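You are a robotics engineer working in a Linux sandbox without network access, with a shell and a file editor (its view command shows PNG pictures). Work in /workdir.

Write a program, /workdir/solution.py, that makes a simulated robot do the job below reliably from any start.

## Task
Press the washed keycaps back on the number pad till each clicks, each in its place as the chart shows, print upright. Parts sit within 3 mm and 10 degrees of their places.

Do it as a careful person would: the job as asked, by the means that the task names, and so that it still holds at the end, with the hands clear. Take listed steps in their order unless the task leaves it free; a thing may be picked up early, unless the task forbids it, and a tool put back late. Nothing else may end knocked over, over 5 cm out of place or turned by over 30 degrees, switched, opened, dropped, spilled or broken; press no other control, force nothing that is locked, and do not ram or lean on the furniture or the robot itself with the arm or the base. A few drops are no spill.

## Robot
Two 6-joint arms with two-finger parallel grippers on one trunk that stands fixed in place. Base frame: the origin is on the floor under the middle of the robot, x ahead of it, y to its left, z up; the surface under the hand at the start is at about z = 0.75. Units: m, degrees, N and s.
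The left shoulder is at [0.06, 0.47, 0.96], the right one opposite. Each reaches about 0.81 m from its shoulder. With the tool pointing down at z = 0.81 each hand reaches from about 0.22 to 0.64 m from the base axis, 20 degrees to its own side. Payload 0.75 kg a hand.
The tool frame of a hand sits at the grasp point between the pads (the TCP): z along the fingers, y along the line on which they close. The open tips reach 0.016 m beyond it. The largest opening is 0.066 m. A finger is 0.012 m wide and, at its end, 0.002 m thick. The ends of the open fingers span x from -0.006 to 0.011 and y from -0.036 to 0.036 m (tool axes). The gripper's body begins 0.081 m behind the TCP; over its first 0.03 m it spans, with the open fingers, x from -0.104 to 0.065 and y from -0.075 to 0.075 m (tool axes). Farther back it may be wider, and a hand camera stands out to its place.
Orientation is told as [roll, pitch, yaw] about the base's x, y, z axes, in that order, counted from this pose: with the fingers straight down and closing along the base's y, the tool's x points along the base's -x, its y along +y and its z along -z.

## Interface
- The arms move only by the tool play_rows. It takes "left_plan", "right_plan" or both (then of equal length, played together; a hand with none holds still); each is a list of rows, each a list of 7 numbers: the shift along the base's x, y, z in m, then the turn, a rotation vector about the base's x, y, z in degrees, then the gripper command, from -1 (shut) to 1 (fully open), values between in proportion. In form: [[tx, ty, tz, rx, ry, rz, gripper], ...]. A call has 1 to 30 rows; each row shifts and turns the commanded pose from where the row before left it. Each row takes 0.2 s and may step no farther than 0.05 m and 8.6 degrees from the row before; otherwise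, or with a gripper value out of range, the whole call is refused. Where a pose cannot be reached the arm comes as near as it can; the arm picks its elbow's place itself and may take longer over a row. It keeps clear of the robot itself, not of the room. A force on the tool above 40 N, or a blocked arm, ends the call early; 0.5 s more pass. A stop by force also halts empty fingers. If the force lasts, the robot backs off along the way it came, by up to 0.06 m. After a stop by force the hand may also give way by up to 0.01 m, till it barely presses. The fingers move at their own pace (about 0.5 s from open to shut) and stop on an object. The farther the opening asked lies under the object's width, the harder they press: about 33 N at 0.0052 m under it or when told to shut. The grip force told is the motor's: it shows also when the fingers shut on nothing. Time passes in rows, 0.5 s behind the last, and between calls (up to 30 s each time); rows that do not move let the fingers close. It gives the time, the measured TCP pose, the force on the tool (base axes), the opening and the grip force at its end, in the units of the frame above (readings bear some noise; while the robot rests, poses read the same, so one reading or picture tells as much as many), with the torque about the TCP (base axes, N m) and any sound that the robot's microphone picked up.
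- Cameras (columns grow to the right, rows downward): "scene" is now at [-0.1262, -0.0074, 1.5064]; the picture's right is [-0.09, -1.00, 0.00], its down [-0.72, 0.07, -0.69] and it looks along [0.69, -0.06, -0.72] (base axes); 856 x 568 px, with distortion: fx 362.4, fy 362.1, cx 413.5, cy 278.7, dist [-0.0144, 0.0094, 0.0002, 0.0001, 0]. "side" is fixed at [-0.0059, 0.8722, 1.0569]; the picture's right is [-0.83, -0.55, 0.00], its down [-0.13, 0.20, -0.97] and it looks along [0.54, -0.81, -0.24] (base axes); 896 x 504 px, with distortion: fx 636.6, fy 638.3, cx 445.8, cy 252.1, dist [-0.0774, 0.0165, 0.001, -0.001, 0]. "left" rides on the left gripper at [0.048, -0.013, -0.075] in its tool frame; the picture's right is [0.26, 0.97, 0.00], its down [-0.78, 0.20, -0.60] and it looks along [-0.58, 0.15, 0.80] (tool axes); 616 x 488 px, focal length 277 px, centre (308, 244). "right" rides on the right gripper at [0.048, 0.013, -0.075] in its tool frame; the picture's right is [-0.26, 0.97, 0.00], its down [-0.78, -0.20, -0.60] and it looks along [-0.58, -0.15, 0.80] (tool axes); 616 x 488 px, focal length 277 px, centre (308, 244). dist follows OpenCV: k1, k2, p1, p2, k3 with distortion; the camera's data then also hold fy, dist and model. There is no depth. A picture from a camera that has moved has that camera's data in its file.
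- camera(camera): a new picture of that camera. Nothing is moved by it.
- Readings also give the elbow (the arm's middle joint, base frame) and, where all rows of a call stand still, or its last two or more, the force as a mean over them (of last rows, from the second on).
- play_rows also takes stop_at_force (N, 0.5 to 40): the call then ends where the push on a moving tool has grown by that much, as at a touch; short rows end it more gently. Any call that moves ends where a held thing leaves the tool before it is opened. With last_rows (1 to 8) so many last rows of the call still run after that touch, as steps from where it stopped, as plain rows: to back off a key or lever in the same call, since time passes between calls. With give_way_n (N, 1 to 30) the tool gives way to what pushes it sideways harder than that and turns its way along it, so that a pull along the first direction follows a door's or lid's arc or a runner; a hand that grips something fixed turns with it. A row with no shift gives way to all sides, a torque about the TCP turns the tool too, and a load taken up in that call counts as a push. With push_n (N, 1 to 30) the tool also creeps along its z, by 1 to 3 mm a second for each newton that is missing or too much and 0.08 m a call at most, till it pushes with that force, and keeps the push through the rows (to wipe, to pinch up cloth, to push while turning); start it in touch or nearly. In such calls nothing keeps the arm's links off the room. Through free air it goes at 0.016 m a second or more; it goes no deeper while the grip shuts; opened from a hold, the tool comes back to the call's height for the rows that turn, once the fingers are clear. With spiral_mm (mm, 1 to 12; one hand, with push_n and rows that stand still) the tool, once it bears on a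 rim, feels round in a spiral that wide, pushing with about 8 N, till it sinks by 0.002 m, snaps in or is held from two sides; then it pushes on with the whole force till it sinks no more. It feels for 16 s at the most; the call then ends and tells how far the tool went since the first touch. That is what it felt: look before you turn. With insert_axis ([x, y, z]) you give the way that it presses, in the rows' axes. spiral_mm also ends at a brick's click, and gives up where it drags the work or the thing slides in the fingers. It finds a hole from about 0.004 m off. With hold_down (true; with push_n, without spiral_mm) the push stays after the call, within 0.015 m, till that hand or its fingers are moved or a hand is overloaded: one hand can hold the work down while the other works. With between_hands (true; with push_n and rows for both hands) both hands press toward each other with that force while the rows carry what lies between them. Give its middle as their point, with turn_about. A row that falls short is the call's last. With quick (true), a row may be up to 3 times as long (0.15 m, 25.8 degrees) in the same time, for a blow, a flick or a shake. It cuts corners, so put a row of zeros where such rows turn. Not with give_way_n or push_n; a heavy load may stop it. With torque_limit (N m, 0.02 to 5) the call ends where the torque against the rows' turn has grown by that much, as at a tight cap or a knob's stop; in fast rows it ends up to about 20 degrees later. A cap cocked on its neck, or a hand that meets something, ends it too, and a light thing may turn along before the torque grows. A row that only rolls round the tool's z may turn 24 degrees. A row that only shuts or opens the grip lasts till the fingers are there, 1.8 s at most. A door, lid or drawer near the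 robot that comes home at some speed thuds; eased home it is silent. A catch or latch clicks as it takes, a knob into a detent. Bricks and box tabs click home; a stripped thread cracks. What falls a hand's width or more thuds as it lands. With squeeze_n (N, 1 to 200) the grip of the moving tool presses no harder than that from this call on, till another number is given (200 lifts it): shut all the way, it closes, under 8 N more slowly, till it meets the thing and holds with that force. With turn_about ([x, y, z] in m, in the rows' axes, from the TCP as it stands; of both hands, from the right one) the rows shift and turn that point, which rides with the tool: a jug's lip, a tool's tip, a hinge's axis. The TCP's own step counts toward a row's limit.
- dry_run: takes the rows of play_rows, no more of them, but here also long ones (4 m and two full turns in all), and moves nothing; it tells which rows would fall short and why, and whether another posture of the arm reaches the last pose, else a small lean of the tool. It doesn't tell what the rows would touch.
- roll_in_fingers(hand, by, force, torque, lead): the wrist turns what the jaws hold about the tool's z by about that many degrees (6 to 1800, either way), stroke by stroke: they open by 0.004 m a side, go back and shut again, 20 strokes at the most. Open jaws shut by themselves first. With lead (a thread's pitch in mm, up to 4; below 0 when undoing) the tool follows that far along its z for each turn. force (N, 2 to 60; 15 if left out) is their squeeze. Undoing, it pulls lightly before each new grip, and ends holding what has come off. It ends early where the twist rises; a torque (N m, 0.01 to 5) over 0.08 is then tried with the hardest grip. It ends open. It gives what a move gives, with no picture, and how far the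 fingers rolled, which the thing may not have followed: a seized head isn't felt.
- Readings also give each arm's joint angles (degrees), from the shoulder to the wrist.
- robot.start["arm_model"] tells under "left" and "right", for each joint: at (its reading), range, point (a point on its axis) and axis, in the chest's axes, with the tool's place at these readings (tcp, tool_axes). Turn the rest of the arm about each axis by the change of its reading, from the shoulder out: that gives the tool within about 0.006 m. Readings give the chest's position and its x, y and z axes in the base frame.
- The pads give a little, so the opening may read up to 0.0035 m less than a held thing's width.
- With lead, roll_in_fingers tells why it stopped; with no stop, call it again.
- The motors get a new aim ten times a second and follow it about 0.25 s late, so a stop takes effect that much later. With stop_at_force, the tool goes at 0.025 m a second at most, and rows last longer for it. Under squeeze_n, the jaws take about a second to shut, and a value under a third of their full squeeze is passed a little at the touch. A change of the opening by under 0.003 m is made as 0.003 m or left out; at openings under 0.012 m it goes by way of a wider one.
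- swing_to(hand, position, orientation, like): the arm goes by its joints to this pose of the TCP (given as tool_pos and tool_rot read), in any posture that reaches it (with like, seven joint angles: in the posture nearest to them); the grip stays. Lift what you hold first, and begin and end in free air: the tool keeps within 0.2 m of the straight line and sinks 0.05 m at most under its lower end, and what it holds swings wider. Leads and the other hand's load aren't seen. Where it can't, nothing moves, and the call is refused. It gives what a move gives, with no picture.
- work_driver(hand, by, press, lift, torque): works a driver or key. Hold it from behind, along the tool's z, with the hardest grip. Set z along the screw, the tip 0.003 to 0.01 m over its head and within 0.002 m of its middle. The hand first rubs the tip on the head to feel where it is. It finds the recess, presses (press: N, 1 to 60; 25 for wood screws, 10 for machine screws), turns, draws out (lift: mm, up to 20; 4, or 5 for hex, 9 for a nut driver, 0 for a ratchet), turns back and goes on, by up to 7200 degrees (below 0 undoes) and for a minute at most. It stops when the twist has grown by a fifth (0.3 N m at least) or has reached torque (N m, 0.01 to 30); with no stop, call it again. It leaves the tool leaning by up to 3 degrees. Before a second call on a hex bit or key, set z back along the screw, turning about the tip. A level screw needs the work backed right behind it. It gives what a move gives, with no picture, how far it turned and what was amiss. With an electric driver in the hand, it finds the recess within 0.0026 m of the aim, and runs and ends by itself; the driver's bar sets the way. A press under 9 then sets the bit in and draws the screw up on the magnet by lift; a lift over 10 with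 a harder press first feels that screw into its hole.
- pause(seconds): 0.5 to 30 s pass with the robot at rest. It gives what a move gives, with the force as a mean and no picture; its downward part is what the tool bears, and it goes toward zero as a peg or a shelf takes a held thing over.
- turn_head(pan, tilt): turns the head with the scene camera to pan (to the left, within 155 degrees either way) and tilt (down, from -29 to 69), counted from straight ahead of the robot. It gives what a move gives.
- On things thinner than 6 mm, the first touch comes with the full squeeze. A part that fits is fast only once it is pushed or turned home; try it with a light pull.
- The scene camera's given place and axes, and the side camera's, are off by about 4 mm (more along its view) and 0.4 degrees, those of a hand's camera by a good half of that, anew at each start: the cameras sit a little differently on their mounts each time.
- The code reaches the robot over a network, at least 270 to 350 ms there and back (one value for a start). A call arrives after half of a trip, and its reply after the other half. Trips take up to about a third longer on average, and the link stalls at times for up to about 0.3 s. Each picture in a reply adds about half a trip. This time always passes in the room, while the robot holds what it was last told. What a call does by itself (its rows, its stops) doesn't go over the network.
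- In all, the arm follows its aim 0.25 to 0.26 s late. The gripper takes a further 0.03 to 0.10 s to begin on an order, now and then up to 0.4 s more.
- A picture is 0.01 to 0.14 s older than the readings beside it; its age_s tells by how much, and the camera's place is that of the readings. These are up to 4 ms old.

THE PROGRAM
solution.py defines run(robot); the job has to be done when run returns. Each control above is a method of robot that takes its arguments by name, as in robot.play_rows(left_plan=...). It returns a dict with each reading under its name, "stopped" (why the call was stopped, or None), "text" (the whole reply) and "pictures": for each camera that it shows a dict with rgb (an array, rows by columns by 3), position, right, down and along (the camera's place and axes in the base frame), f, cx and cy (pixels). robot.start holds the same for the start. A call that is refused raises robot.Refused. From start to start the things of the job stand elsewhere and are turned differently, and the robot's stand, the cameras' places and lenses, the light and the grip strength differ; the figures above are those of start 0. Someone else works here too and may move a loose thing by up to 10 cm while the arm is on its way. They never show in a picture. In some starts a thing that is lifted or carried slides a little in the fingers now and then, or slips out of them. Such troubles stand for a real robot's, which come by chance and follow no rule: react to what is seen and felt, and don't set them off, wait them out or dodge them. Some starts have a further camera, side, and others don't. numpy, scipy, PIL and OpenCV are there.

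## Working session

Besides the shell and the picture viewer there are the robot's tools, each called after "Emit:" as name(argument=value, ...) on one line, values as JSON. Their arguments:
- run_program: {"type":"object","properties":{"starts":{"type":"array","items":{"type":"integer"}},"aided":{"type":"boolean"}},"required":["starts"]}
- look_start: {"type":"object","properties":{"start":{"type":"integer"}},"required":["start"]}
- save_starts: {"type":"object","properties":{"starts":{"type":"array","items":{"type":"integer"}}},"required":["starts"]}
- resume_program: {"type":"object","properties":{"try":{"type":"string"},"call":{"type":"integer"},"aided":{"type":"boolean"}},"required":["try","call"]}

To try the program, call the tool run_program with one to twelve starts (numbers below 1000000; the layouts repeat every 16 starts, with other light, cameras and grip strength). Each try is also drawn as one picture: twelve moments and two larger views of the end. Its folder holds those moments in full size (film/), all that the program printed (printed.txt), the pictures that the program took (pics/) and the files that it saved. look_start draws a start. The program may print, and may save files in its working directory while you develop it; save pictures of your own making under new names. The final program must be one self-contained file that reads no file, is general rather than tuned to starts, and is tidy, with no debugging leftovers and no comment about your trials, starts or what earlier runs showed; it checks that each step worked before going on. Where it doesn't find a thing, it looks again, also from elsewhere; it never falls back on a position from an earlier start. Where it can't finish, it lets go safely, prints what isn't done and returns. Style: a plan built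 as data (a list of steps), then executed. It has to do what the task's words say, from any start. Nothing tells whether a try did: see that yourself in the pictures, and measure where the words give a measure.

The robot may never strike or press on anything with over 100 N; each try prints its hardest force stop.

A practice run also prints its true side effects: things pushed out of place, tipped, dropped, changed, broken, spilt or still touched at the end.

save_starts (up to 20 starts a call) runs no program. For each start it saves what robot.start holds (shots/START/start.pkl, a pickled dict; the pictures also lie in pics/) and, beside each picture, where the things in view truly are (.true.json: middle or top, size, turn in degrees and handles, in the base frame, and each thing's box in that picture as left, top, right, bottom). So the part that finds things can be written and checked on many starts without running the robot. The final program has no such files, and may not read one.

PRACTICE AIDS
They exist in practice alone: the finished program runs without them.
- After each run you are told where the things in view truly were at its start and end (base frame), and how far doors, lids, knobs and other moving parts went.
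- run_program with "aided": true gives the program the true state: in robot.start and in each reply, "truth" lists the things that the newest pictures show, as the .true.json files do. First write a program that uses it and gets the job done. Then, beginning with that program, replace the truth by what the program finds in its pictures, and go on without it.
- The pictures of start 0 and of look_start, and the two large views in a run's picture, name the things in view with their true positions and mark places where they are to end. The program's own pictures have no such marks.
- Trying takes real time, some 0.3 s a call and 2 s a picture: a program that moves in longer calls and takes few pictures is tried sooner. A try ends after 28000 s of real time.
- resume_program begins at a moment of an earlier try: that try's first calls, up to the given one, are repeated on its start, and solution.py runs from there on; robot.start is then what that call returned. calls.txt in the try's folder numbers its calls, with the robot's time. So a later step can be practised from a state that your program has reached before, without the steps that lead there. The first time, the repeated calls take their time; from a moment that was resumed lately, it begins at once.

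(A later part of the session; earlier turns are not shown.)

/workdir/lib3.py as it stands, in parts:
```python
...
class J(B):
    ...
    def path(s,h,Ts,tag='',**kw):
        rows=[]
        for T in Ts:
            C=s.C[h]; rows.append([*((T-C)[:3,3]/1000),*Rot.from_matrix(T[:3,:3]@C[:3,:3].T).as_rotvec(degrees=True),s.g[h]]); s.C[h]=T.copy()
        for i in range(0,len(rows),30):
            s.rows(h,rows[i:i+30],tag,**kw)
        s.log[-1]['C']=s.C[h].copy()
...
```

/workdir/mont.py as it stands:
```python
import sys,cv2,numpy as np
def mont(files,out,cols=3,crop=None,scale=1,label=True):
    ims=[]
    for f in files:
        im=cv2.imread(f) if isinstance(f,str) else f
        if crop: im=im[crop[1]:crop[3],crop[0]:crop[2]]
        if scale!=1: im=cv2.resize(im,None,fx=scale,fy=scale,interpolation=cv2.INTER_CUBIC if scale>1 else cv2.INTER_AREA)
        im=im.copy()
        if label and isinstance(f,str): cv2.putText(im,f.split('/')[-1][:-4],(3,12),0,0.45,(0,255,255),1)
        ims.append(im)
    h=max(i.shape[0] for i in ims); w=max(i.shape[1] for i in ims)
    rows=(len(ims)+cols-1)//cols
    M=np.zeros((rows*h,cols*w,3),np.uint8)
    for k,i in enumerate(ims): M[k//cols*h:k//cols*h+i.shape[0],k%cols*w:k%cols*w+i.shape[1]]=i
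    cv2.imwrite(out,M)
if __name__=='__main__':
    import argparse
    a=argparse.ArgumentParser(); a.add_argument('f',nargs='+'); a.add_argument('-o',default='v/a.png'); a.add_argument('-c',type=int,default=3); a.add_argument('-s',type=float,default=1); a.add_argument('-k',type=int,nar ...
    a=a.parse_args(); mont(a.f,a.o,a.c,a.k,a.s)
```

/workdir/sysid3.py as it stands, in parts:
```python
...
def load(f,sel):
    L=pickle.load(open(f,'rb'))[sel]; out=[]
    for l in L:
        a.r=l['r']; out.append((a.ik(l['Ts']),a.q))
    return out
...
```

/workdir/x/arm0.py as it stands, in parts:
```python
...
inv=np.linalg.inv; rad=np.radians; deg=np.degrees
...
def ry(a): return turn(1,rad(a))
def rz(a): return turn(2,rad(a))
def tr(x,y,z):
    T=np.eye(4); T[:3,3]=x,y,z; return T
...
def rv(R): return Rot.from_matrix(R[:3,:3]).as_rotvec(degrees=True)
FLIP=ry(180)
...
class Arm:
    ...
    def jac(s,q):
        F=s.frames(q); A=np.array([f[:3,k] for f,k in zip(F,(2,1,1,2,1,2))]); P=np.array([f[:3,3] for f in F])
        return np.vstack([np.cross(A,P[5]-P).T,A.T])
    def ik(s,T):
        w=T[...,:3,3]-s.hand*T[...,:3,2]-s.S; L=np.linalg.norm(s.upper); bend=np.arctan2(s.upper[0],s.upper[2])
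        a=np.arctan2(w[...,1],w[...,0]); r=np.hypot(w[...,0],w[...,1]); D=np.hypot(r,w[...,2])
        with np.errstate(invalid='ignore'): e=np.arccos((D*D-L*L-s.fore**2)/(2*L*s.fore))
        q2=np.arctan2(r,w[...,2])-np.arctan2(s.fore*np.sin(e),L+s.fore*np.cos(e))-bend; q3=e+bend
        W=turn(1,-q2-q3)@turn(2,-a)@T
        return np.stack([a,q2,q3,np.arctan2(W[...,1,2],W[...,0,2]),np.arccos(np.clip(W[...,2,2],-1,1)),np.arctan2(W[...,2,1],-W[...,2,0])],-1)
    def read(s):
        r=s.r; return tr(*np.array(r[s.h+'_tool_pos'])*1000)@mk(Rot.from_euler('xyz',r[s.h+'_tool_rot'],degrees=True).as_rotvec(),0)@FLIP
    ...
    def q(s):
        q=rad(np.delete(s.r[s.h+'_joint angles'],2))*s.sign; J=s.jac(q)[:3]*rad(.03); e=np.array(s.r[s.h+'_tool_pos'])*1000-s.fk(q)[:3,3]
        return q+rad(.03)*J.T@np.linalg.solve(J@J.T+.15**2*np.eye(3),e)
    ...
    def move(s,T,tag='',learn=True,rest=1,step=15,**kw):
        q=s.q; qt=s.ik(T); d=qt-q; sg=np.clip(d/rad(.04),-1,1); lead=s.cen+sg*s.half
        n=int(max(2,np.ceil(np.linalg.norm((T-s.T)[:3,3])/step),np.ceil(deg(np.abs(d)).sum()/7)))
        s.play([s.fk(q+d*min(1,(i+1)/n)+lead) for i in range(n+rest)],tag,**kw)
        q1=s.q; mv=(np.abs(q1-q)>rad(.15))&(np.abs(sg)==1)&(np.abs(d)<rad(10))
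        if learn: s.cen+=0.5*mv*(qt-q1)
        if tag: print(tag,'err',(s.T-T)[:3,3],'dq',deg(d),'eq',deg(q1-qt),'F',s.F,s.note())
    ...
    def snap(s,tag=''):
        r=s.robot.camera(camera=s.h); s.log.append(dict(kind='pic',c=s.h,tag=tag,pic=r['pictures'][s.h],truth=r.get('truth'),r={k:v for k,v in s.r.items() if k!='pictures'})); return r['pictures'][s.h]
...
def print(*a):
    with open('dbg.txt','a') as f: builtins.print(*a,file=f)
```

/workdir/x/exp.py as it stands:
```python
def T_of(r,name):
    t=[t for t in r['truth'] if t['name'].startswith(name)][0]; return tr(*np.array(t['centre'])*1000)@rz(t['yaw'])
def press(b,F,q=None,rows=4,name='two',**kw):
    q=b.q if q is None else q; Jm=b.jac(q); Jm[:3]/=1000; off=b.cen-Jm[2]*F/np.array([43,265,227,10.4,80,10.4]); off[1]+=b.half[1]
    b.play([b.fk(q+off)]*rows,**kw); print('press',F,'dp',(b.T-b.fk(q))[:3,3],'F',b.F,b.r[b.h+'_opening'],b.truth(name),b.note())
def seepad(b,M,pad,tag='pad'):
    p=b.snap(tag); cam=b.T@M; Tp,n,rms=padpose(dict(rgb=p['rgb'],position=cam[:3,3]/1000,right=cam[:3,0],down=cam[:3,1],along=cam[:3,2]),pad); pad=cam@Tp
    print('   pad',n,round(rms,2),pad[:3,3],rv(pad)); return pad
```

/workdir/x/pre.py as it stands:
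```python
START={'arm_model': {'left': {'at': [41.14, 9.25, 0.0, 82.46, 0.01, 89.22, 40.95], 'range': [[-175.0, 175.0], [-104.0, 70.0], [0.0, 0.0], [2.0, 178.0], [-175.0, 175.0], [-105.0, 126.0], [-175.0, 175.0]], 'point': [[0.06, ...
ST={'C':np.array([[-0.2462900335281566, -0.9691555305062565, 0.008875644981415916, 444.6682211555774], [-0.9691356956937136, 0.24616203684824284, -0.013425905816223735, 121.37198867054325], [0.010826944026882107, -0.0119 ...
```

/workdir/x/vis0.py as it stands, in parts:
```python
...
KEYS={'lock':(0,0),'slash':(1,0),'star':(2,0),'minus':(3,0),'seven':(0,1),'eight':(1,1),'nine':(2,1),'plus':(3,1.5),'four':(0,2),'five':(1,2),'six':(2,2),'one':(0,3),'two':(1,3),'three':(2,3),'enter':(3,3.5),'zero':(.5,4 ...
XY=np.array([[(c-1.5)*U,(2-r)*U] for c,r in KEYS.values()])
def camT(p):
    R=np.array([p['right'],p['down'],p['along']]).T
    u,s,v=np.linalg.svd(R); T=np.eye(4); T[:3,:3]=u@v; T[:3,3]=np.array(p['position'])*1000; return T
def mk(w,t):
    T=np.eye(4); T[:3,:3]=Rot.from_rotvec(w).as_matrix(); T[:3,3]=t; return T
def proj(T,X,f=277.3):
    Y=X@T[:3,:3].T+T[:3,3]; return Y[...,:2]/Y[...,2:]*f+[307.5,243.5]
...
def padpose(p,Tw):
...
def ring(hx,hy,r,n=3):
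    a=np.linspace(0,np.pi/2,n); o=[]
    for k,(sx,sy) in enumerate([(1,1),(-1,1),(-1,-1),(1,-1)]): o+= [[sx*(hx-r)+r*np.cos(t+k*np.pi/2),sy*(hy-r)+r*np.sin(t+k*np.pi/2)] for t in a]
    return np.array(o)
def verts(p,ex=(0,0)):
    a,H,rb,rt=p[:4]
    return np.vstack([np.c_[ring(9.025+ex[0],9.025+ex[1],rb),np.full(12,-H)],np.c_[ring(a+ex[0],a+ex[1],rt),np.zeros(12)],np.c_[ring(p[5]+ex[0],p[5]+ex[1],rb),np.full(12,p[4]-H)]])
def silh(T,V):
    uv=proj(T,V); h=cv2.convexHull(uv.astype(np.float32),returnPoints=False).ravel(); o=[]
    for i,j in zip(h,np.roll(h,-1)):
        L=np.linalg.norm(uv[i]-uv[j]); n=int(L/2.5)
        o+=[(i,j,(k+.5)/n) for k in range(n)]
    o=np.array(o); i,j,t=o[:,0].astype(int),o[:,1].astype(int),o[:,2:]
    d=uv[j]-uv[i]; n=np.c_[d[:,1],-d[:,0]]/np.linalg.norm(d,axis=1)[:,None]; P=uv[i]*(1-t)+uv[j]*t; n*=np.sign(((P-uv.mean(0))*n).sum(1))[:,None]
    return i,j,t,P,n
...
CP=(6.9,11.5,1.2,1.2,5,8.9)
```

```bash
cd /workdir && tail -2 runs/013_start0/calls.txt && python3 - <<'E'
import pickle,numpy as np
L=pickle.load(open('runs/013_start0/log.pkl','rb'))
C=[l for l in L if l['kind']=='move'][-1]['Ts'][-1]
open('x/pre2.py','w').write(open('x/pre.py').read()+'CEND=np.array(%r)\n'%C.tolist())
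E
cat > body.py <<'E'
LO=rad([-170,-100,15,-170,12,-170]); HI=rad([170,68,170,170,122,170])
def run(robot):
  h='left'; b=Arm(robot,h,START); b.C=CEND; b.g=1.; pad=ST['pad']; M=ST['M']; name='two'; seat=tr(*XY[list(KEYS).index(name)],12.2)
  try:
    b.move(tr(0,0,30)@b.T)
    for yaw in (0,45,90,135,180,-45,-90,-135):
      for pit in (-25,0,25,50):
        T=pad@seat@tr(0,0,9+abs(pit)*.12)@rz(yaw)@ry(-pit)@FLIP@tr(-3.7,0,-15.2); q=b.ik(T)
        if not np.all((q>LO)&(q<HI)) or abs(q[3])>rad(70): continue
        if np.abs(q-b.q).max()>rad(30): b.move(tr(0,0,30)@b.T,learn=False); b.move(tr(0,0,30)@T,learn=False)
        b.move(T,'%d %d'%(yaw,pit),learn=False); b.snap('%d %d'%(yaw,pit))
  finally: pickle.dump(b.log,open('log.pkl','wb'))
E
cat x/arm0.py x/vis0.py x/exp.py x/pre2.py body.py > solution.py
```

```text
46 66.3 s play_rows
47 66.7 s camera
```

Emit:
resume_program(try="013_start0", call=47, aided=true)

```text
start 0: the program ran to its end; ended at 243 s after 79 calls; force stops 0; side effects: none; picture: runs/018_start0/film.png
truly, at the start (base frame, m): number pad middle [0.454, 0.139, 0.758], turned -14.0 degrees; lock keycap middle [0.465, 0.353, 0.76], turned -102.0 degrees; slash keycap middle [0.386, -0.116, 0.76], turned -88.0 degrees; star keycap middle [0.523, 0.482, 0.76], turned -101.0 degrees; minus keycap middle [0.445, -0.112, 0.76], turned -17.0 degrees; seven keycap middle [0.386, -0.179, 0.76], turned -97.0 degrees; eight keycap middle [0.506, -0.235, 0.76], turned -77.0 degrees; nine keycap middle [0.404, 0.414, 0.76], turned 168.0 degrees; plus keycap middle [0.522, 0.411, 0.76], turned -104.0 degrees; four keycap middle [0.443, -0.175, 0.76], turned -86.0 degrees; five keycap middle [0.468, 0.484, 0.76], turned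 -96.0 degrees; six keycap middle [0.448, -0.238, 0.76], turned 4.0 degrees; one keycap middle [0.5, -0.172, 0.76], turned -65.0 degrees; two keycap middle [0.408, 0.481, 0.76], turned -68.0 degrees; three keycap middle [0.467, 0.417, 0.76], turned -177.0 degrees; enter keycap middle [0.523, 0.351, 0.76], turned -75.0 degrees
truly, at the end (base frame, m): number pad middle [0.454, 0.138, 0.758], turned -13.0 degrees; lock keycap middle [0.465, 0.353, 0.76], turned -102.0 degrees; slash keycap middle [0.386, -0.116, 0.76], turned -88.0 degrees; star keycap middle [0.523, 0.482, 0.76], turned -101.0 degrees; minus keycap middle [0.445, -0.112, 0.76], turned -17.0 degrees; seven keycap middle [0.386, -0.179, 0.76], turned -97.0 degrees; eight keycap middle [0.506, -0.235, 0.76], turned -77.0 degrees; nine keycap middle [0.404, 0.414, 0.76], turned 168.0 degrees; plus keycap middle [0.522, 0.411, 0.76], turned -104.0 degrees; four keycap middle [0.443, -0.175, 0.76], turned -86.0 degrees; five keycap middle [0.468, 0.484, 0.76], turned -96.0 degrees; six keycap middle [0.448, -0.238, 0.76], turned 4.0 degrees; one keycap middle [0.5, -0.172, 0.76], turned -65.0 degrees; two keycap middle [0.439, 0.118, 0.778], turned -13.0 degrees; three keycap middle [0.467, 0.417, 0.76], turned -177.0 degrees; enter keycap middle [0.523, 0.351, 0.76], turned -75.0 degrees
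```

```bash
cd /workdir && cat runs/018_start0/dbg.txt | cut -c1-60; python3 mont.py $(ls runs/018_start0/pics/*_left.png | tail -n 24) -c 6 -s 2.2 -k 240 150 380 290 -o v/a.png
```

```text
0 0 err [ 0.02 -0.85 -0.95] dq [-0.02  2.39  1.37 -0.11 -3.8
0 25 err [0.16 0.61 0.56] dq [ 0.16  3.25  1.08  2.09 -4.08 
45 -25 err [ 0.85 -0.07 -1.3 ] dq [-0.02  2.33  1.5  -0.19 -
45 0 err [-0.09 -0.41 -1.34] dq [ -8.98  -9.21  13.62  22.17
45 25 err [-1.17 -2.64 -1.29] dq [ -9.95  -2.56   7.77  28.4
45 50 err [-1.09 -0.85 -0.78] dq [ -8.43   4.62   2.32  26.8
90 -25 err [-0.22  0.33 -0.63] dq [ 0.06  3.23  0.78 -1.28 -
90 0 err [ 0.11 -1.62  0.15] dq [ -9.52   4.54 -12.85  29.76
90 25 err [-0.64 -2.33 -0.78] dq [ -8.08  11.91 -19.89  19.8
135 -25 err [ 0.8  -0.53 -0.43] dq [ 0.05  3.51  1.09 -2.33 
135 0 err [-0.17 -0.35 -0.42] dq [ 0.09  2.3   1.73 -0.12 -4
180 -25 err [ 0.16 -1.36  0.16] dq [ 0.19  3.56  0.88  2.13 
180 0 err [-0.2  -1.13  0.76] dq [ 0.17  2.71  1.21 -0.24 -3
180 25 err [ 0.74  0.58 -2.71] dq [ 0.04  0.54  4.44  0.33 -
-45 0 err [ 0.12 -0.29  0.11] dq [ 0.04  2.17  1.78 -0.03 -4
-45 25 err [-0.32 -0.05 -0.16] dq [ 0.02  3.51  1.   -1.92 -
-90 -25 err [-0.57 -0.58 -0.51] dq [ 0.07  2.15  1.46 -0.07 
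-90 0 err [-0.13 -0.18 -1.44] dq [  8.09 -12.88  21.17 -19.6
-90 25 err [ 0.42 -0.08 -0.47] dq [  9.51  -5.22  13.02 -29.
-90 50 err [ 0.1  -0.28  0.21] dq [-0.11  3.56  0.12 -1.98 -
-135 -25 err [-0.21 -0.96  1.3 ] dq [ 0.1   2.91  0.81  0.9 
-135 0 err [0.16 0.28 0.28] dq [ 10.04   1.86  -7.1  -28.45 
-135 25 err [ 0.98  0.31 -0.4 ] dq [  9.04   8.59 -13.19 -22
-135 50 err [ 0.45  0.47 -0.82] dq [  6.57  15.16 -19.78 -19
```

View /workdir/v/a.png

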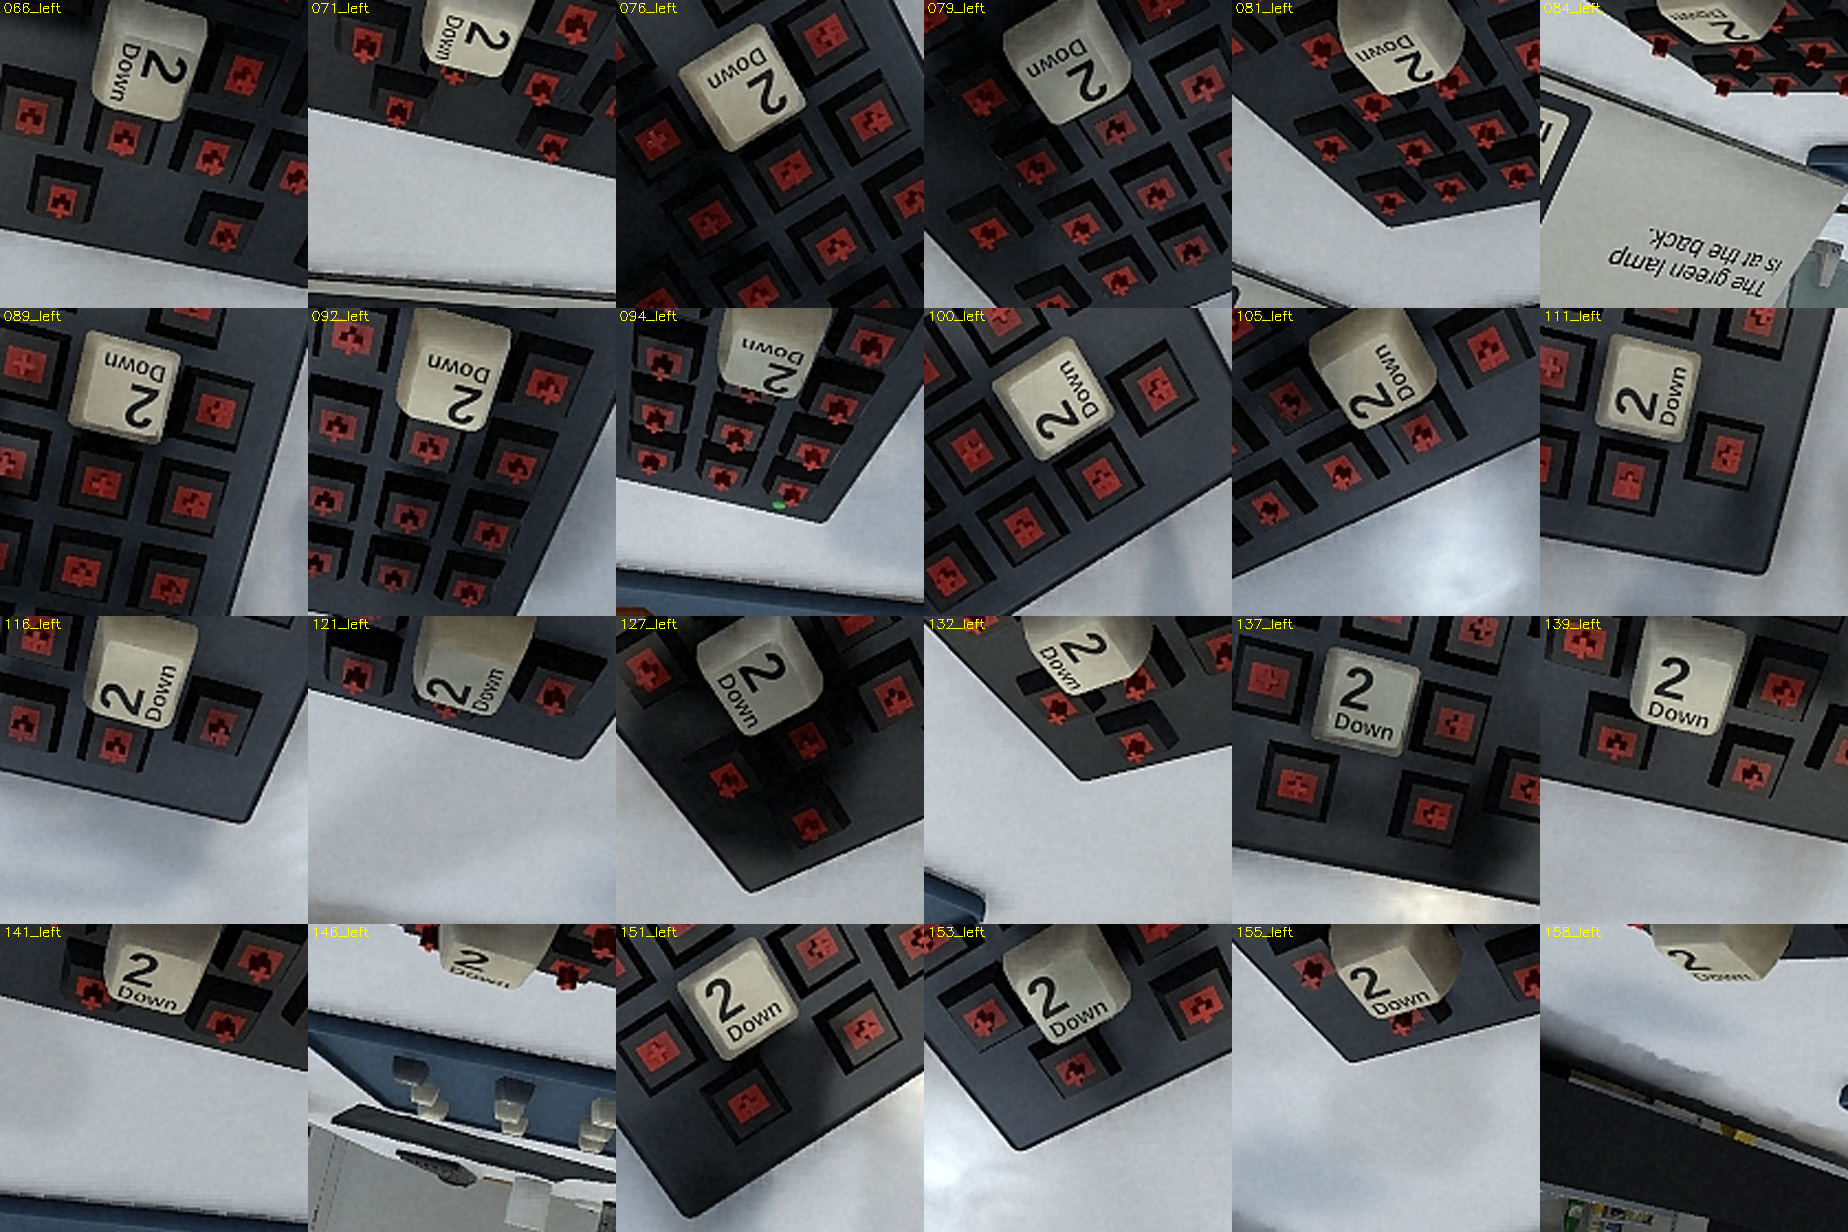

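```bash
cd /workdir && python3 - <<'E'
import pickle,numpy as np,cv2
print([(pickle.load(open(f'shots/{s}/start.pkl','rb'))['pictures']['left']['f'],'dist' in pickle.load(open(f'shots/{s}/start.pkl','rb'))['pictures']['left']) for s in range(16)])
from mont import mont
a=cv2.imread('runs/018_start0/pics/081_left.png')[120:240,250:380]; b=cv2.imread('runs/018_start0/pics/137_left.png')[150:270,250:380]; c=cv2.imread('runs/018_start0/pics/146_left.png')[90:210,250:380]
import glob
f=sorted(glob.glob('runs/013_start0/pics/*_left.png')); print(f)
d=cv2.imread(f[-3])
top=np.hstack([cv2.resize(x,None,fx=4.5,fy=4.5,interpolation=cv2.INTER_CUBIC) for x in (a,b,c)])
d=cv2.resize(d,None,fx=1.4,fy=1.4); e=cv2.resize(cv2.imread(f[-7]),None,fx=1.4,fy=1.4)
bot=np.hstack([d,e]); bot=np.pad(bot,((0,0),(0,top.shape[1]-bot.shape[1]),(0,0)))
cv2.imwrite('v/a.png',np.vstack([top,bot]))
E
```

```text
[(277.3, False), (277.3, False), (277.3, False), (277.3, False), (277.3, False), (277.3, False), (277.3, False), (277.3, False), (277.3, False), (277.3, False), (277.3, False), (277.3, False), (277.3, False), (277.3, False), (277.3, False), (277.3, False)]
['runs/013_start0/pics/000_left.png', 'runs/013_start0/pics/006_left.png', 'runs/013_start0/pics/008_left.png', 'runs/013_start0/pics/011_left.png', 'runs/013_start0/pics/014_left.png', 'runs/013_start0/pics/018_left.png', 'runs/013_start0/pics/020_left.png', 'runs/013_start0/pics/024_left.png', 'runs/013_start0/pics/026_left.png', 'runs/013_start0/pics/029_left.png', 'runs/013_start0/pics/031_left.png', 'runs/013_start0/pics/033_left.png', 'runs/013_start0/pics/036_left.png', 'runs/013_start0/pics/038_left.png', 'runs/013_start0/pics/052_left.png', 'runs/013_start0/pics/057_left.png']
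```

View /workdir/v/a.png

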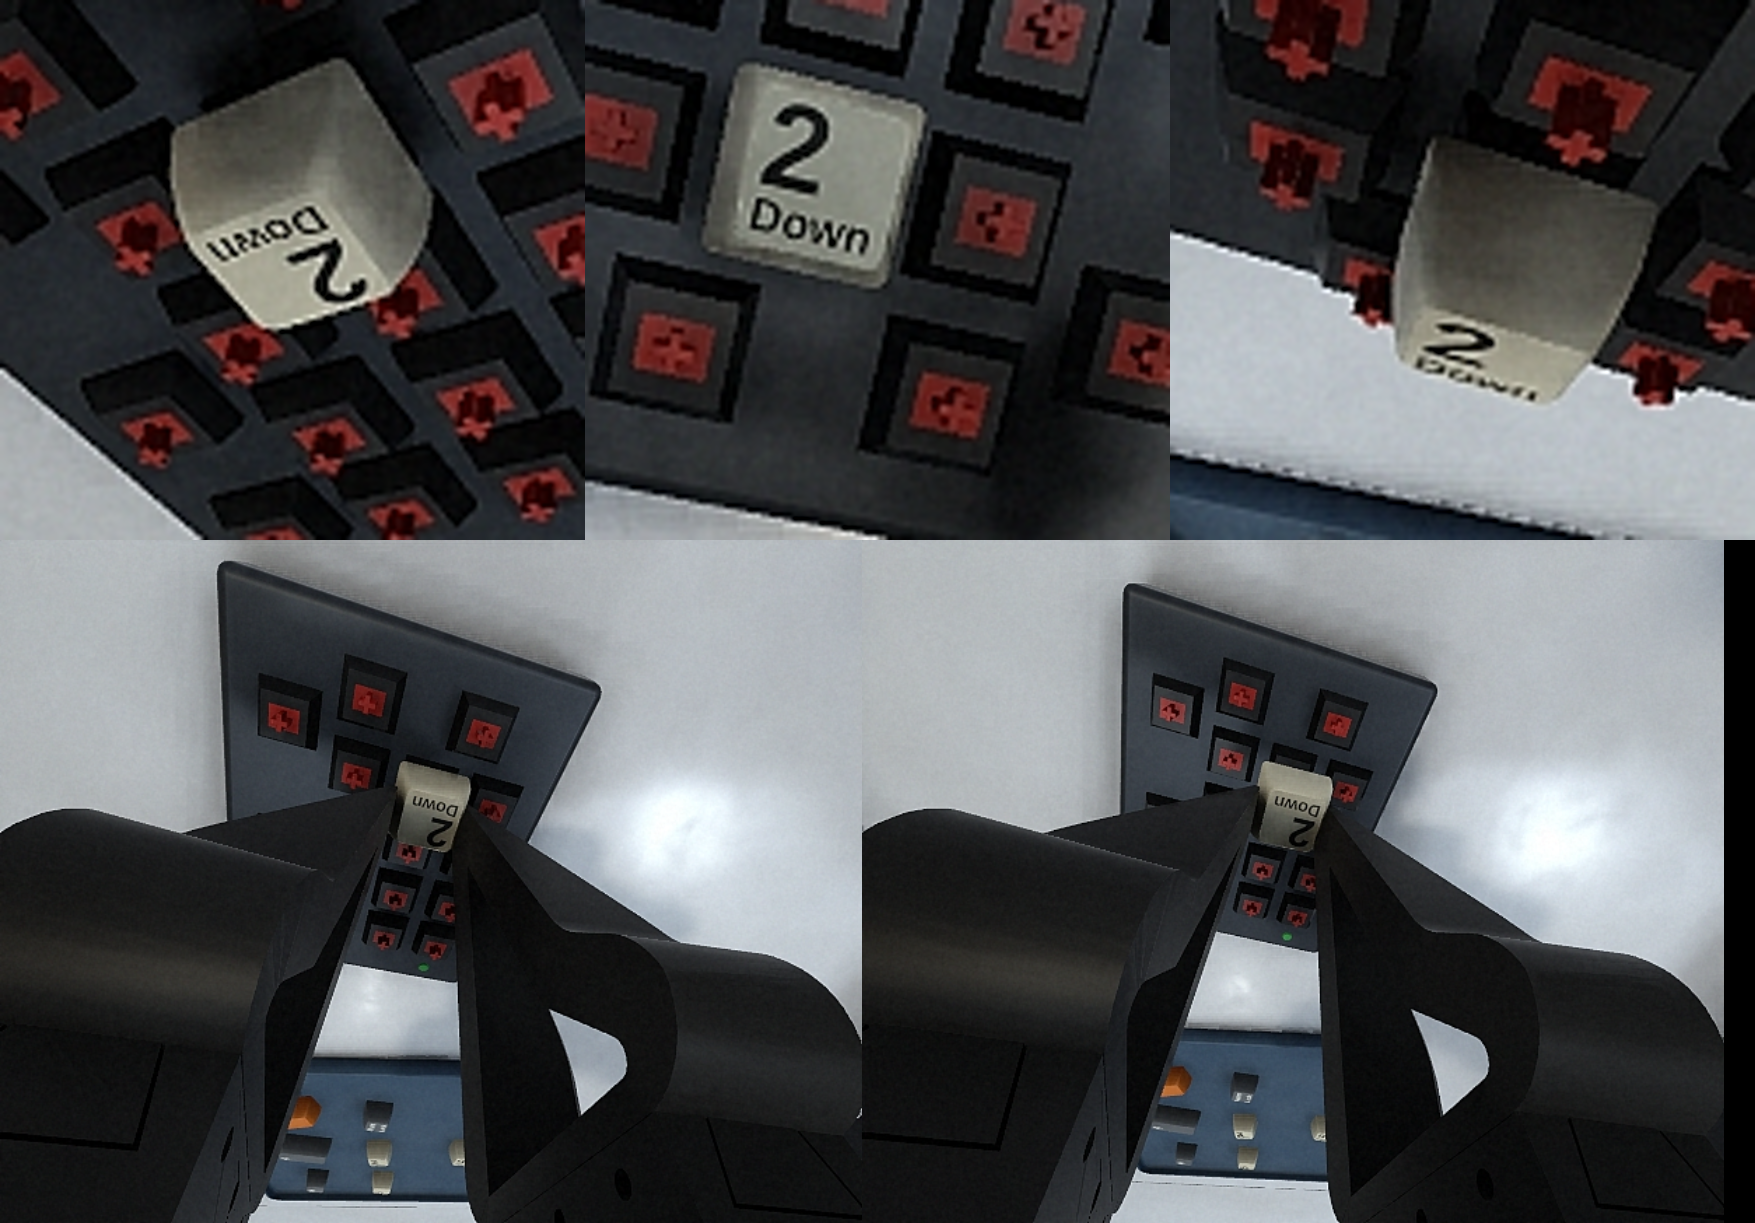

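```bash
cd /workdir && cat > cal1.py <<'E'
import sys; sys.path.insert(0,'x')
exec(open('x/arm0.py').read()); exec(open('x/vis0.py').read()); import builtins; print=builtins.print
S=pickle.load(open('runs/013_start0/state.pkl','rb')); st=pickle.load(open('shots/0/start.pkl','rb')); a=Arm(None,'left',st)
L=[l for l in pickle.load(open('runs/018_start0/log.pkl','rb')) if l['kind']=='pic']
V=[]
for l in L:
    a.r=l['r']; cam=a.T@S['M']; p=l['pic']; pit=int(l['tag'].split()[1])
    if pit>30: continue
    T,n,rms=padpose(dict(rgb=p['rgb'],position=cam[:3,3]/1000,right=cam[:3,0],down=cam[:3,1],along=cam[:3,2]),S['pad'])
    P=cam@T; print(l['tag'],n,round(rms,2),P[:3,3],rv(P),(inv(a.T)@camT(p))[:3,3],rv(inv(S['M'])@inv(a.T)@camT(p)))
    V.append((l['tag'],p['rgb'],T,a.T))
pickle.dump(V,open('capviews.pkl','wb'))
E
OMP_NUM_THREADS=1 python3 cal1.py
```

```text
0 0 14 0.14 [452.64 137.71 772.32] [  0.24   1.12 -14.2 ] [ 48.22 -12.66 -75.1 ] [-0.1  -0.11  0.31]
0 25 14 0.11 [454.25 141.05 770.99] [  1.14   0.49 -13.47] [ 48.08 -12.41 -75.27] [-0.09 -0.14  0.39]
45 -25 15 0.08 [454.05 135.73 774.06] [ -0.76   0.77 -14.56] [ 48.5  -12.22 -75.09] [-0.13 -0.11  0.23]
45 0 15 0.23 [452.55 137.27 771.89] [  0.22   1.12 -14.25] [ 47.94 -12.43 -75.59] [-0.18 -0.19  0.24]
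45 25 15 0.37 [452.65 139.88 771.16] [  1.16   1.51 -13.51] [ 47.77 -12.1  -75.32] [-0.12 -0.18  0.27]
90 -25 16 0.16 [454.72 135.25 773.7 ] [ -0.47   0.23 -14.41] [ 47.66 -12.06 -75.41] [-0.08 -0.11  0.2 ]
90 0 16 0.09 [453.03 136.73 772.31] [  0.43   1.35 -14.28] [ 47.23 -12.49 -75.04] [-0.11 -0.15  0.14]
90 25 15 0.28 [452.09 137.66 771.86] [  0.62   2.21 -13.77] [ 47.43 -12.17 -75.3 ] [-0.07 -0.21  0.17]
135 -25 13 0.09 [454.65 136.85 771.58] [  0.11   0.86 -14.08] [ 47.11 -12.52 -75.15] [-0.1  -0.35  0.25]
135 0 13 0.14 [453.71 137.03 771.89] [  0.5    1.29 -14.25] [ 47.28 -12.43 -75.2 ] [-0.02 -0.18  0.19]
180 -25 13 0.44 [455.79 141.03 770.85] [  1.35   1.22 -13.51] [ 47.31 -12.92 -75.39] [ 0.01 -0.19  0.25]
180 0 13 0.09 [453.96 137.24 771.81] [  0.17   1.32 -14.24] [ 47.18 -12.63 -75.07] [ 0.05 -0.24  0.22]
180 25 14 0.29 [454.61 136.15 773.45] [ -0.82   2.12 -14.68] [ 47.11 -12.83 -75.2 ] [ 0.07 -0.17  0.14]
-45 0 15 0.13 [452.98 138.11 772.04] [  0.06   1.21 -14.17] [ 48.18 -13.   -75.51] [-0.05 -0.1   0.29]
-45 25 15 0.4 [453.99 138.52 771.16] [ -0.05   0.22 -14.18] [ 47.73 -12.81 -75.61] [-0.07 -0.07  0.22]
-90 -25 16 0.06 [452.64 138.6  771.56] [  0.52   2.   -13.86] [ 48.11 -13.18 -75.29] [ 0.07 -0.09  0.29]
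-90 0 14 0.12 [453.57 138.07 771.68] [ -0.37   1.32 -14.21] [ 47.71 -13.3  -75.47] [ 0.05 -0.11  0.32]
-90 25 13 0.18 [454.78 136.41 772.84] [ -1.31   0.76 -14.4 ] [ 47.42 -13.18 -75.73] [ 0.06 -0.13  0.31]
-135 -25 16 0.37 [454.1  140.43 771.42] [  0.97   2.15 -13.5 ] [ 47.36 -13.45 -74.88] [ 0.06 -0.11  0.25]
-135 0 14 0.09 [453.69 138.   771.68] [ -0.18   1.11 -14.21] [ 47.5  -13.02 -75.42] [ 0.07 -0.15  0.27]
-135 25 13 0.42 [455.14 136.   773.74] [ -1.7    1.38 -14.51] [ 46.95 -13.2  -75.32] [ 0.03 -0.15  0.22]
```

```bash
cd /workdir && cat > x/core.py <<'E'
PX=4
class View:
    def __init__(s,rgb,pose):
        s.rgb=rgb.astype(np.float32); s.pose=pose; s.to_cam=inv(pose); s.grey=s.rgb.mean(2); s.red=s.rgb[...,0]-s.rgb[...,1:].mean(2)
    def project(s,T,X):
        M=s.to_cam@T; Y=X@M[:3,:3].T+M[:3,3]; return Y[...,:2]/Y[...,2:]*277.3+[307.5,243.5]
def sample(im,uv):
    uv=uv.astype(np.float32); return cv2.remap(im,uv[...,0],uv[...,1],cv2.INTER_CUBIC,borderMode=cv2.BORDER_REPLICATE)
def grid(hx,hy,px=PX):
    x,y=np.meshgrid(np.arange(-round(hx*px),round(hx*px)+1)/px,np.arange(round(hy*px),-round(hy*px)-1,-1)/px); return np.stack([x,y,0*x],-1)
def ncc(im,t,m,floor=2.):
    m=m.astype(np.float32); n=m.sum(); t=((t-(t*m).sum()/n)*m).astype(np.float32); im=im-im.mean(); c=lambda a,b:cv2.matchTemplate(a,b,cv2.TM_CCORR)
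    return c(im,t)/np.sqrt((np.maximum(c(im*im,m)-c(im,m)**2/n,0)+floor**2*n)*((t*t).sum()+1e-6))
def vertex(a,b,c): return np.clip((a-c)/(2*(a-2*b+c)-1e-9),-1,1)
def peak(sc):
    i,j=np.unravel_index(sc[1:-1,1:-1].argmax(),np.subtract(sc.shape,2)); p=sc[i:i+3,j:j+3]
    g=np.array([p[1,2]-p[1,0],p[2,1]-p[0,1]])/2; xy=(p[2,2]+p[0,0]-p[0,2]-p[2,0])/4; H=np.array([[p[1,0]-2*p[1,1]+p[1,2],xy],[xy,p[0,1]-2*p[1,1]+p[2,1]]])
    d=np.clip(-np.linalg.solve(H-1e-6*np.eye(2),g),-1,1)
    return p[1,1],np.array([j+1+d[0]-(sc.shape[1]-1)/2,(sc.shape[0]-1)/2-i-1-d[1],0])
def stem_look(ray,P=(3.6,2.8,3.5,2.05,.6,.35)):
    G=grid(5.5,5.5,2*PX); x,y=G[...,0],G[...,1]
    def cross(h):
        a,b=abs(x+h*ray[0]),abs(y+h*ray[1]); return (np.maximum(a,b)<P[3])&(np.minimum(a,b)<P[4])
    look=(np.clip((P[0]-abs(x))*8+.5,0,1)*np.clip((P[1]-abs(y))*8+.5,0,1)).astype(np.float32)
    look[np.any([cross(h) for h in np.linspace(0,P[2],10)],0)]=P[5]; look[cross(P[2])]=1
    return cv2.GaussianBlur(look,(0,0),2.5)[::2,::2]
def edges(im,uv,n,reach):
    s=np.arange(-reach-1.5,reach+1.6,.25); t=n[:,::-1]*[1,-1]
    prof=sum(sample(im,uv[:,None]+s[:,None]*n[:,None]+k*t[:,None]) for k in(-1,0,1))/3
    d=gaussian_filter(prof.reshape(len(uv),len(s),-1),(0,2,0),order=(0,1,0),mode='nearest')*4; g=np.linalg.norm(d,axis=2)
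    i=(g*np.exp(-.5*(s/(1.5*reach))**2))[:,5:-5].argmax(1)+5; r=np.arange(len(i))
    for _ in range(3): i=np.clip(i+(g[r,i+1]>g[r,i])-(g[r,i-1]>g[r,i]),4,len(s)-5)
    return uv+(s[i]+.25*vertex(g[r,i-1],g[r,i],g[r,i+1]))[:,None]*n,g[r,i],d[r,i].mean(1)
E
cat > cal2.py <<'E'
import sys; sys.path.insert(0,'x')
exec(open('x/arm0.py').read()); exec(open('x/vis0.py').read()); exec(open('x/core.py').read()); import builtins; print=builtins.print
V=pickle.load(open('capviews.pkl','rb')); K=list(KEYS); out=[]
capX=verts(CP)+[*XY[K.index('two')],12.2]
for tag,rgb,T,Tt in V:
    v=View(rgb,np.eye(4))
    for it in range(3):
        m=np.ones(rgb.shape[:2],np.float32); cv2.fillConvexPoly(m,cv2.convexHull(v.project(T,capX).astype(np.int32)),0); m=cv2.erode(m,np.ones((5,5)))
        X=[];uv=[];sc=[]
        for k,xy in zip(K,XY):
            P=T@tr(*xy,.9); c=inv(P)[:3,3]; t=stem_look(c/c[2]); mk_=sample(m,v.project(P,grid(5.5,5.5)))>.9
            if mk_.mean()<.97: continue
            s,d=peak(ncc(sample(v.red,v.project(P,grid(7,7))),t,mk_))
            if s>.8: X.append([*xy,.9]); uv.append(v.project(P,d)); sc.append(s)
        X=np.array(X); r=least_squares(lambda x:(v.project(T@mk(x[:3],x[3:]),X)-uv).ravel(),np.zeros(6),loss='soft_l1',f_scale=.2); T=T@mk(r.x[:3],r.x[3:])
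        if it==0: d0=r.x
    print(tag,len(X),np.round(np.median(sc),3),np.sqrt(np.mean(r.fun**2)).round(3),d0[3:],deg(d0[:3]))
    out.append((tag,rgb,T,Tt))
pickle.dump(out,open('capviews2.pkl','wb'))
# cap shape
p=np.array([6.9,11.5,1.2,1.2,5,9.025,9.025,12.2,0,0,0]); seat=XY[K.index('two')]
def VV(p): return np.vstack([np.c_[ring(p[6],p[6],p[2],4),np.full(16,-p[1])],np.c_[ring(p[0],p[0],p[3],4),np.zeros(16)],np.c_[ring(p[5],p[5],p[2],4),np.full(16,p[4]-p[1])]])+[seat[0]+p[8],seat[1]+p[9],p[7]]
for reach in(4,2,1.5,1.5):
    obs=[]
    for tag,rgb,T,_ in out:
        i,j,t,P,n=silh(T,VV(p)); m,g,sg=edges(rgb.astype(np.float32),P,n,reach); ok=g>8; obs.append((T,i[ok],j[ok],t[ok],m[ok],n[ok]))
    def f(p):
        W=VV(p); return np.concatenate([((proj(T,W[i]*(1-t)+W[j]*t)-m)*n).sum(1)+p[10] for T,i,j,t,m,n in obs])
    r=least_squares(f,p,loss='cauchy',f_scale=.3); p=r.x; print(p,np.median(np.abs(r.fun)).round(3))
print(np.sqrt(np.diag(inv(r.jac.T@r.jac)))*.2)
ims=[sample(rgb,proj(T@tr(*seat,p[7]),grid(10,10,10))) for tag,rgb,T,_ in out]
from mont import mont; mont([i[...,::-1] for i in ims]+[np.mean(ims,0).astype(np.uint8)[...,::-1]],'v/a.png',8)
E
OMP_NUM_THREADS=1 python3 cal2.py
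```

```text
0 0 14 0.974 0.332 [ 0.32  0.05 -0.16] [-0.68  0.43 -0.13]
0 25 8 0.966 0.458 [ 0.6   0.03 -1.62] [-0.59  1.71  0.06]
45 -25 15 0.98 0.327 [ 0.06 -0.04  0.57] [-0.92  0.27 -0.04]
45 0 14 0.964 0.636 [ 0.1  -0.13 -0.03] [-1.21  0.82  0.02]
45 25 2 0.954 0.0 [ 0.8   0.53 -2.67] [-1.33 -0.11  0.12]
90 -25 16 0.977 0.496 [ 0.   -0.13  0.55] [-0.93  1.22 -0.06]
90 0 13 0.97 0.378 [ 0.01  0.07 -0.33] [-1.52  0.16 -0.11]
90 25 3 0.865 0.0 [-0.08  0.79 -3.07] [-1.56 -0.78 -0.06]
135 -25 13 0.984 0.199 [-0.07 -0.    0.29] [-0.3   0.27 -0.02]
135 0 13 0.969 0.981 [-0.15 -0.14  0.55] [-1.87  0.45  0.06]
180 -25 12 0.981 0.393 [-0.19 -0.09 -0.15] [-0.55 -1.19  0.19]
180 0 13 0.983 0.25 [-0.36 -0.    0.39] [-0.64  0.37  0.08]
180 25 12 0.946 0.986 [-0.53  0.01 -0.58] [-0.62 -1.67  0.22]
-45 0 15 0.975 0.231 [ 0.19 -0.1   0.03] [-0.29  0.08 -0.19]
-45 25 12 0.964 1.17 [ 0.33 -0.25 -0.74] [0.86 1.93 0.04]
-90 -25 16 0.98 0.4 [ 0.08  0.1  -0.06] [-1.24 -0.63 -0.06]
-90 0 14 0.984 0.322 [ 0.04 -0.12  0.3 ] [0.8  0.18 0.07]
-90 25 10 0.967 1.39 [ 0.2  -0.41 -0.96] [ 2.16 -0.27  0.23]
-135 -25 15 0.976 1.114 [-0.01 -0.1   0.33] [ 0.38 -2.62 -0.08]
-135 0 14 0.984 0.379 [-0.17 -0.18  0.23] [-0.1   1.36  0.01]
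-135 25 10 0.948 1.165 [-0.72 -0.51 -0.89] [ 2.08 -1.1  -0.12]
[ 4.42 16.61  1.68 -9.39  3.5   9.67 10.07 15.17 -0.05  0.03 -1.84] 1.174
[       4.58       14.03        2.14       -8.3  14120160.69 12638908.75        9.11       13.68        0.          0.38        2.01] 1.257
[ 4.58e+00 -1.08e+08 -4.16e+05  1.32e+07 -1.29e+09 -7.19e+08 -1.08e+03  3.75e+08 -1.01e+05  8.13e+04  7.32e-02] 1.285
[ 9.25e+04  1.74e+08 -1.12e+05  8.39e+06 -1.85e+08 -1.09e+08 -1.59e+04  2.37e+08 -5.10e+04  1.70e+04 -2.82e-01] 1.299Traceback (most recent call last):
  File "/workdir/cal2.py", line 30, in <module>
    print(np.sqrt(np.diag(inv(r.jac.T@r.jac)))*.2)
                          ~~~^^^^^^^^^^^^^^^
    ainv = _umath_linalg.inv(a, signature=signature)
    raise LinAlgError("Singular matrix")
numpy.linalg.LinAlgError: Singular matrix
```

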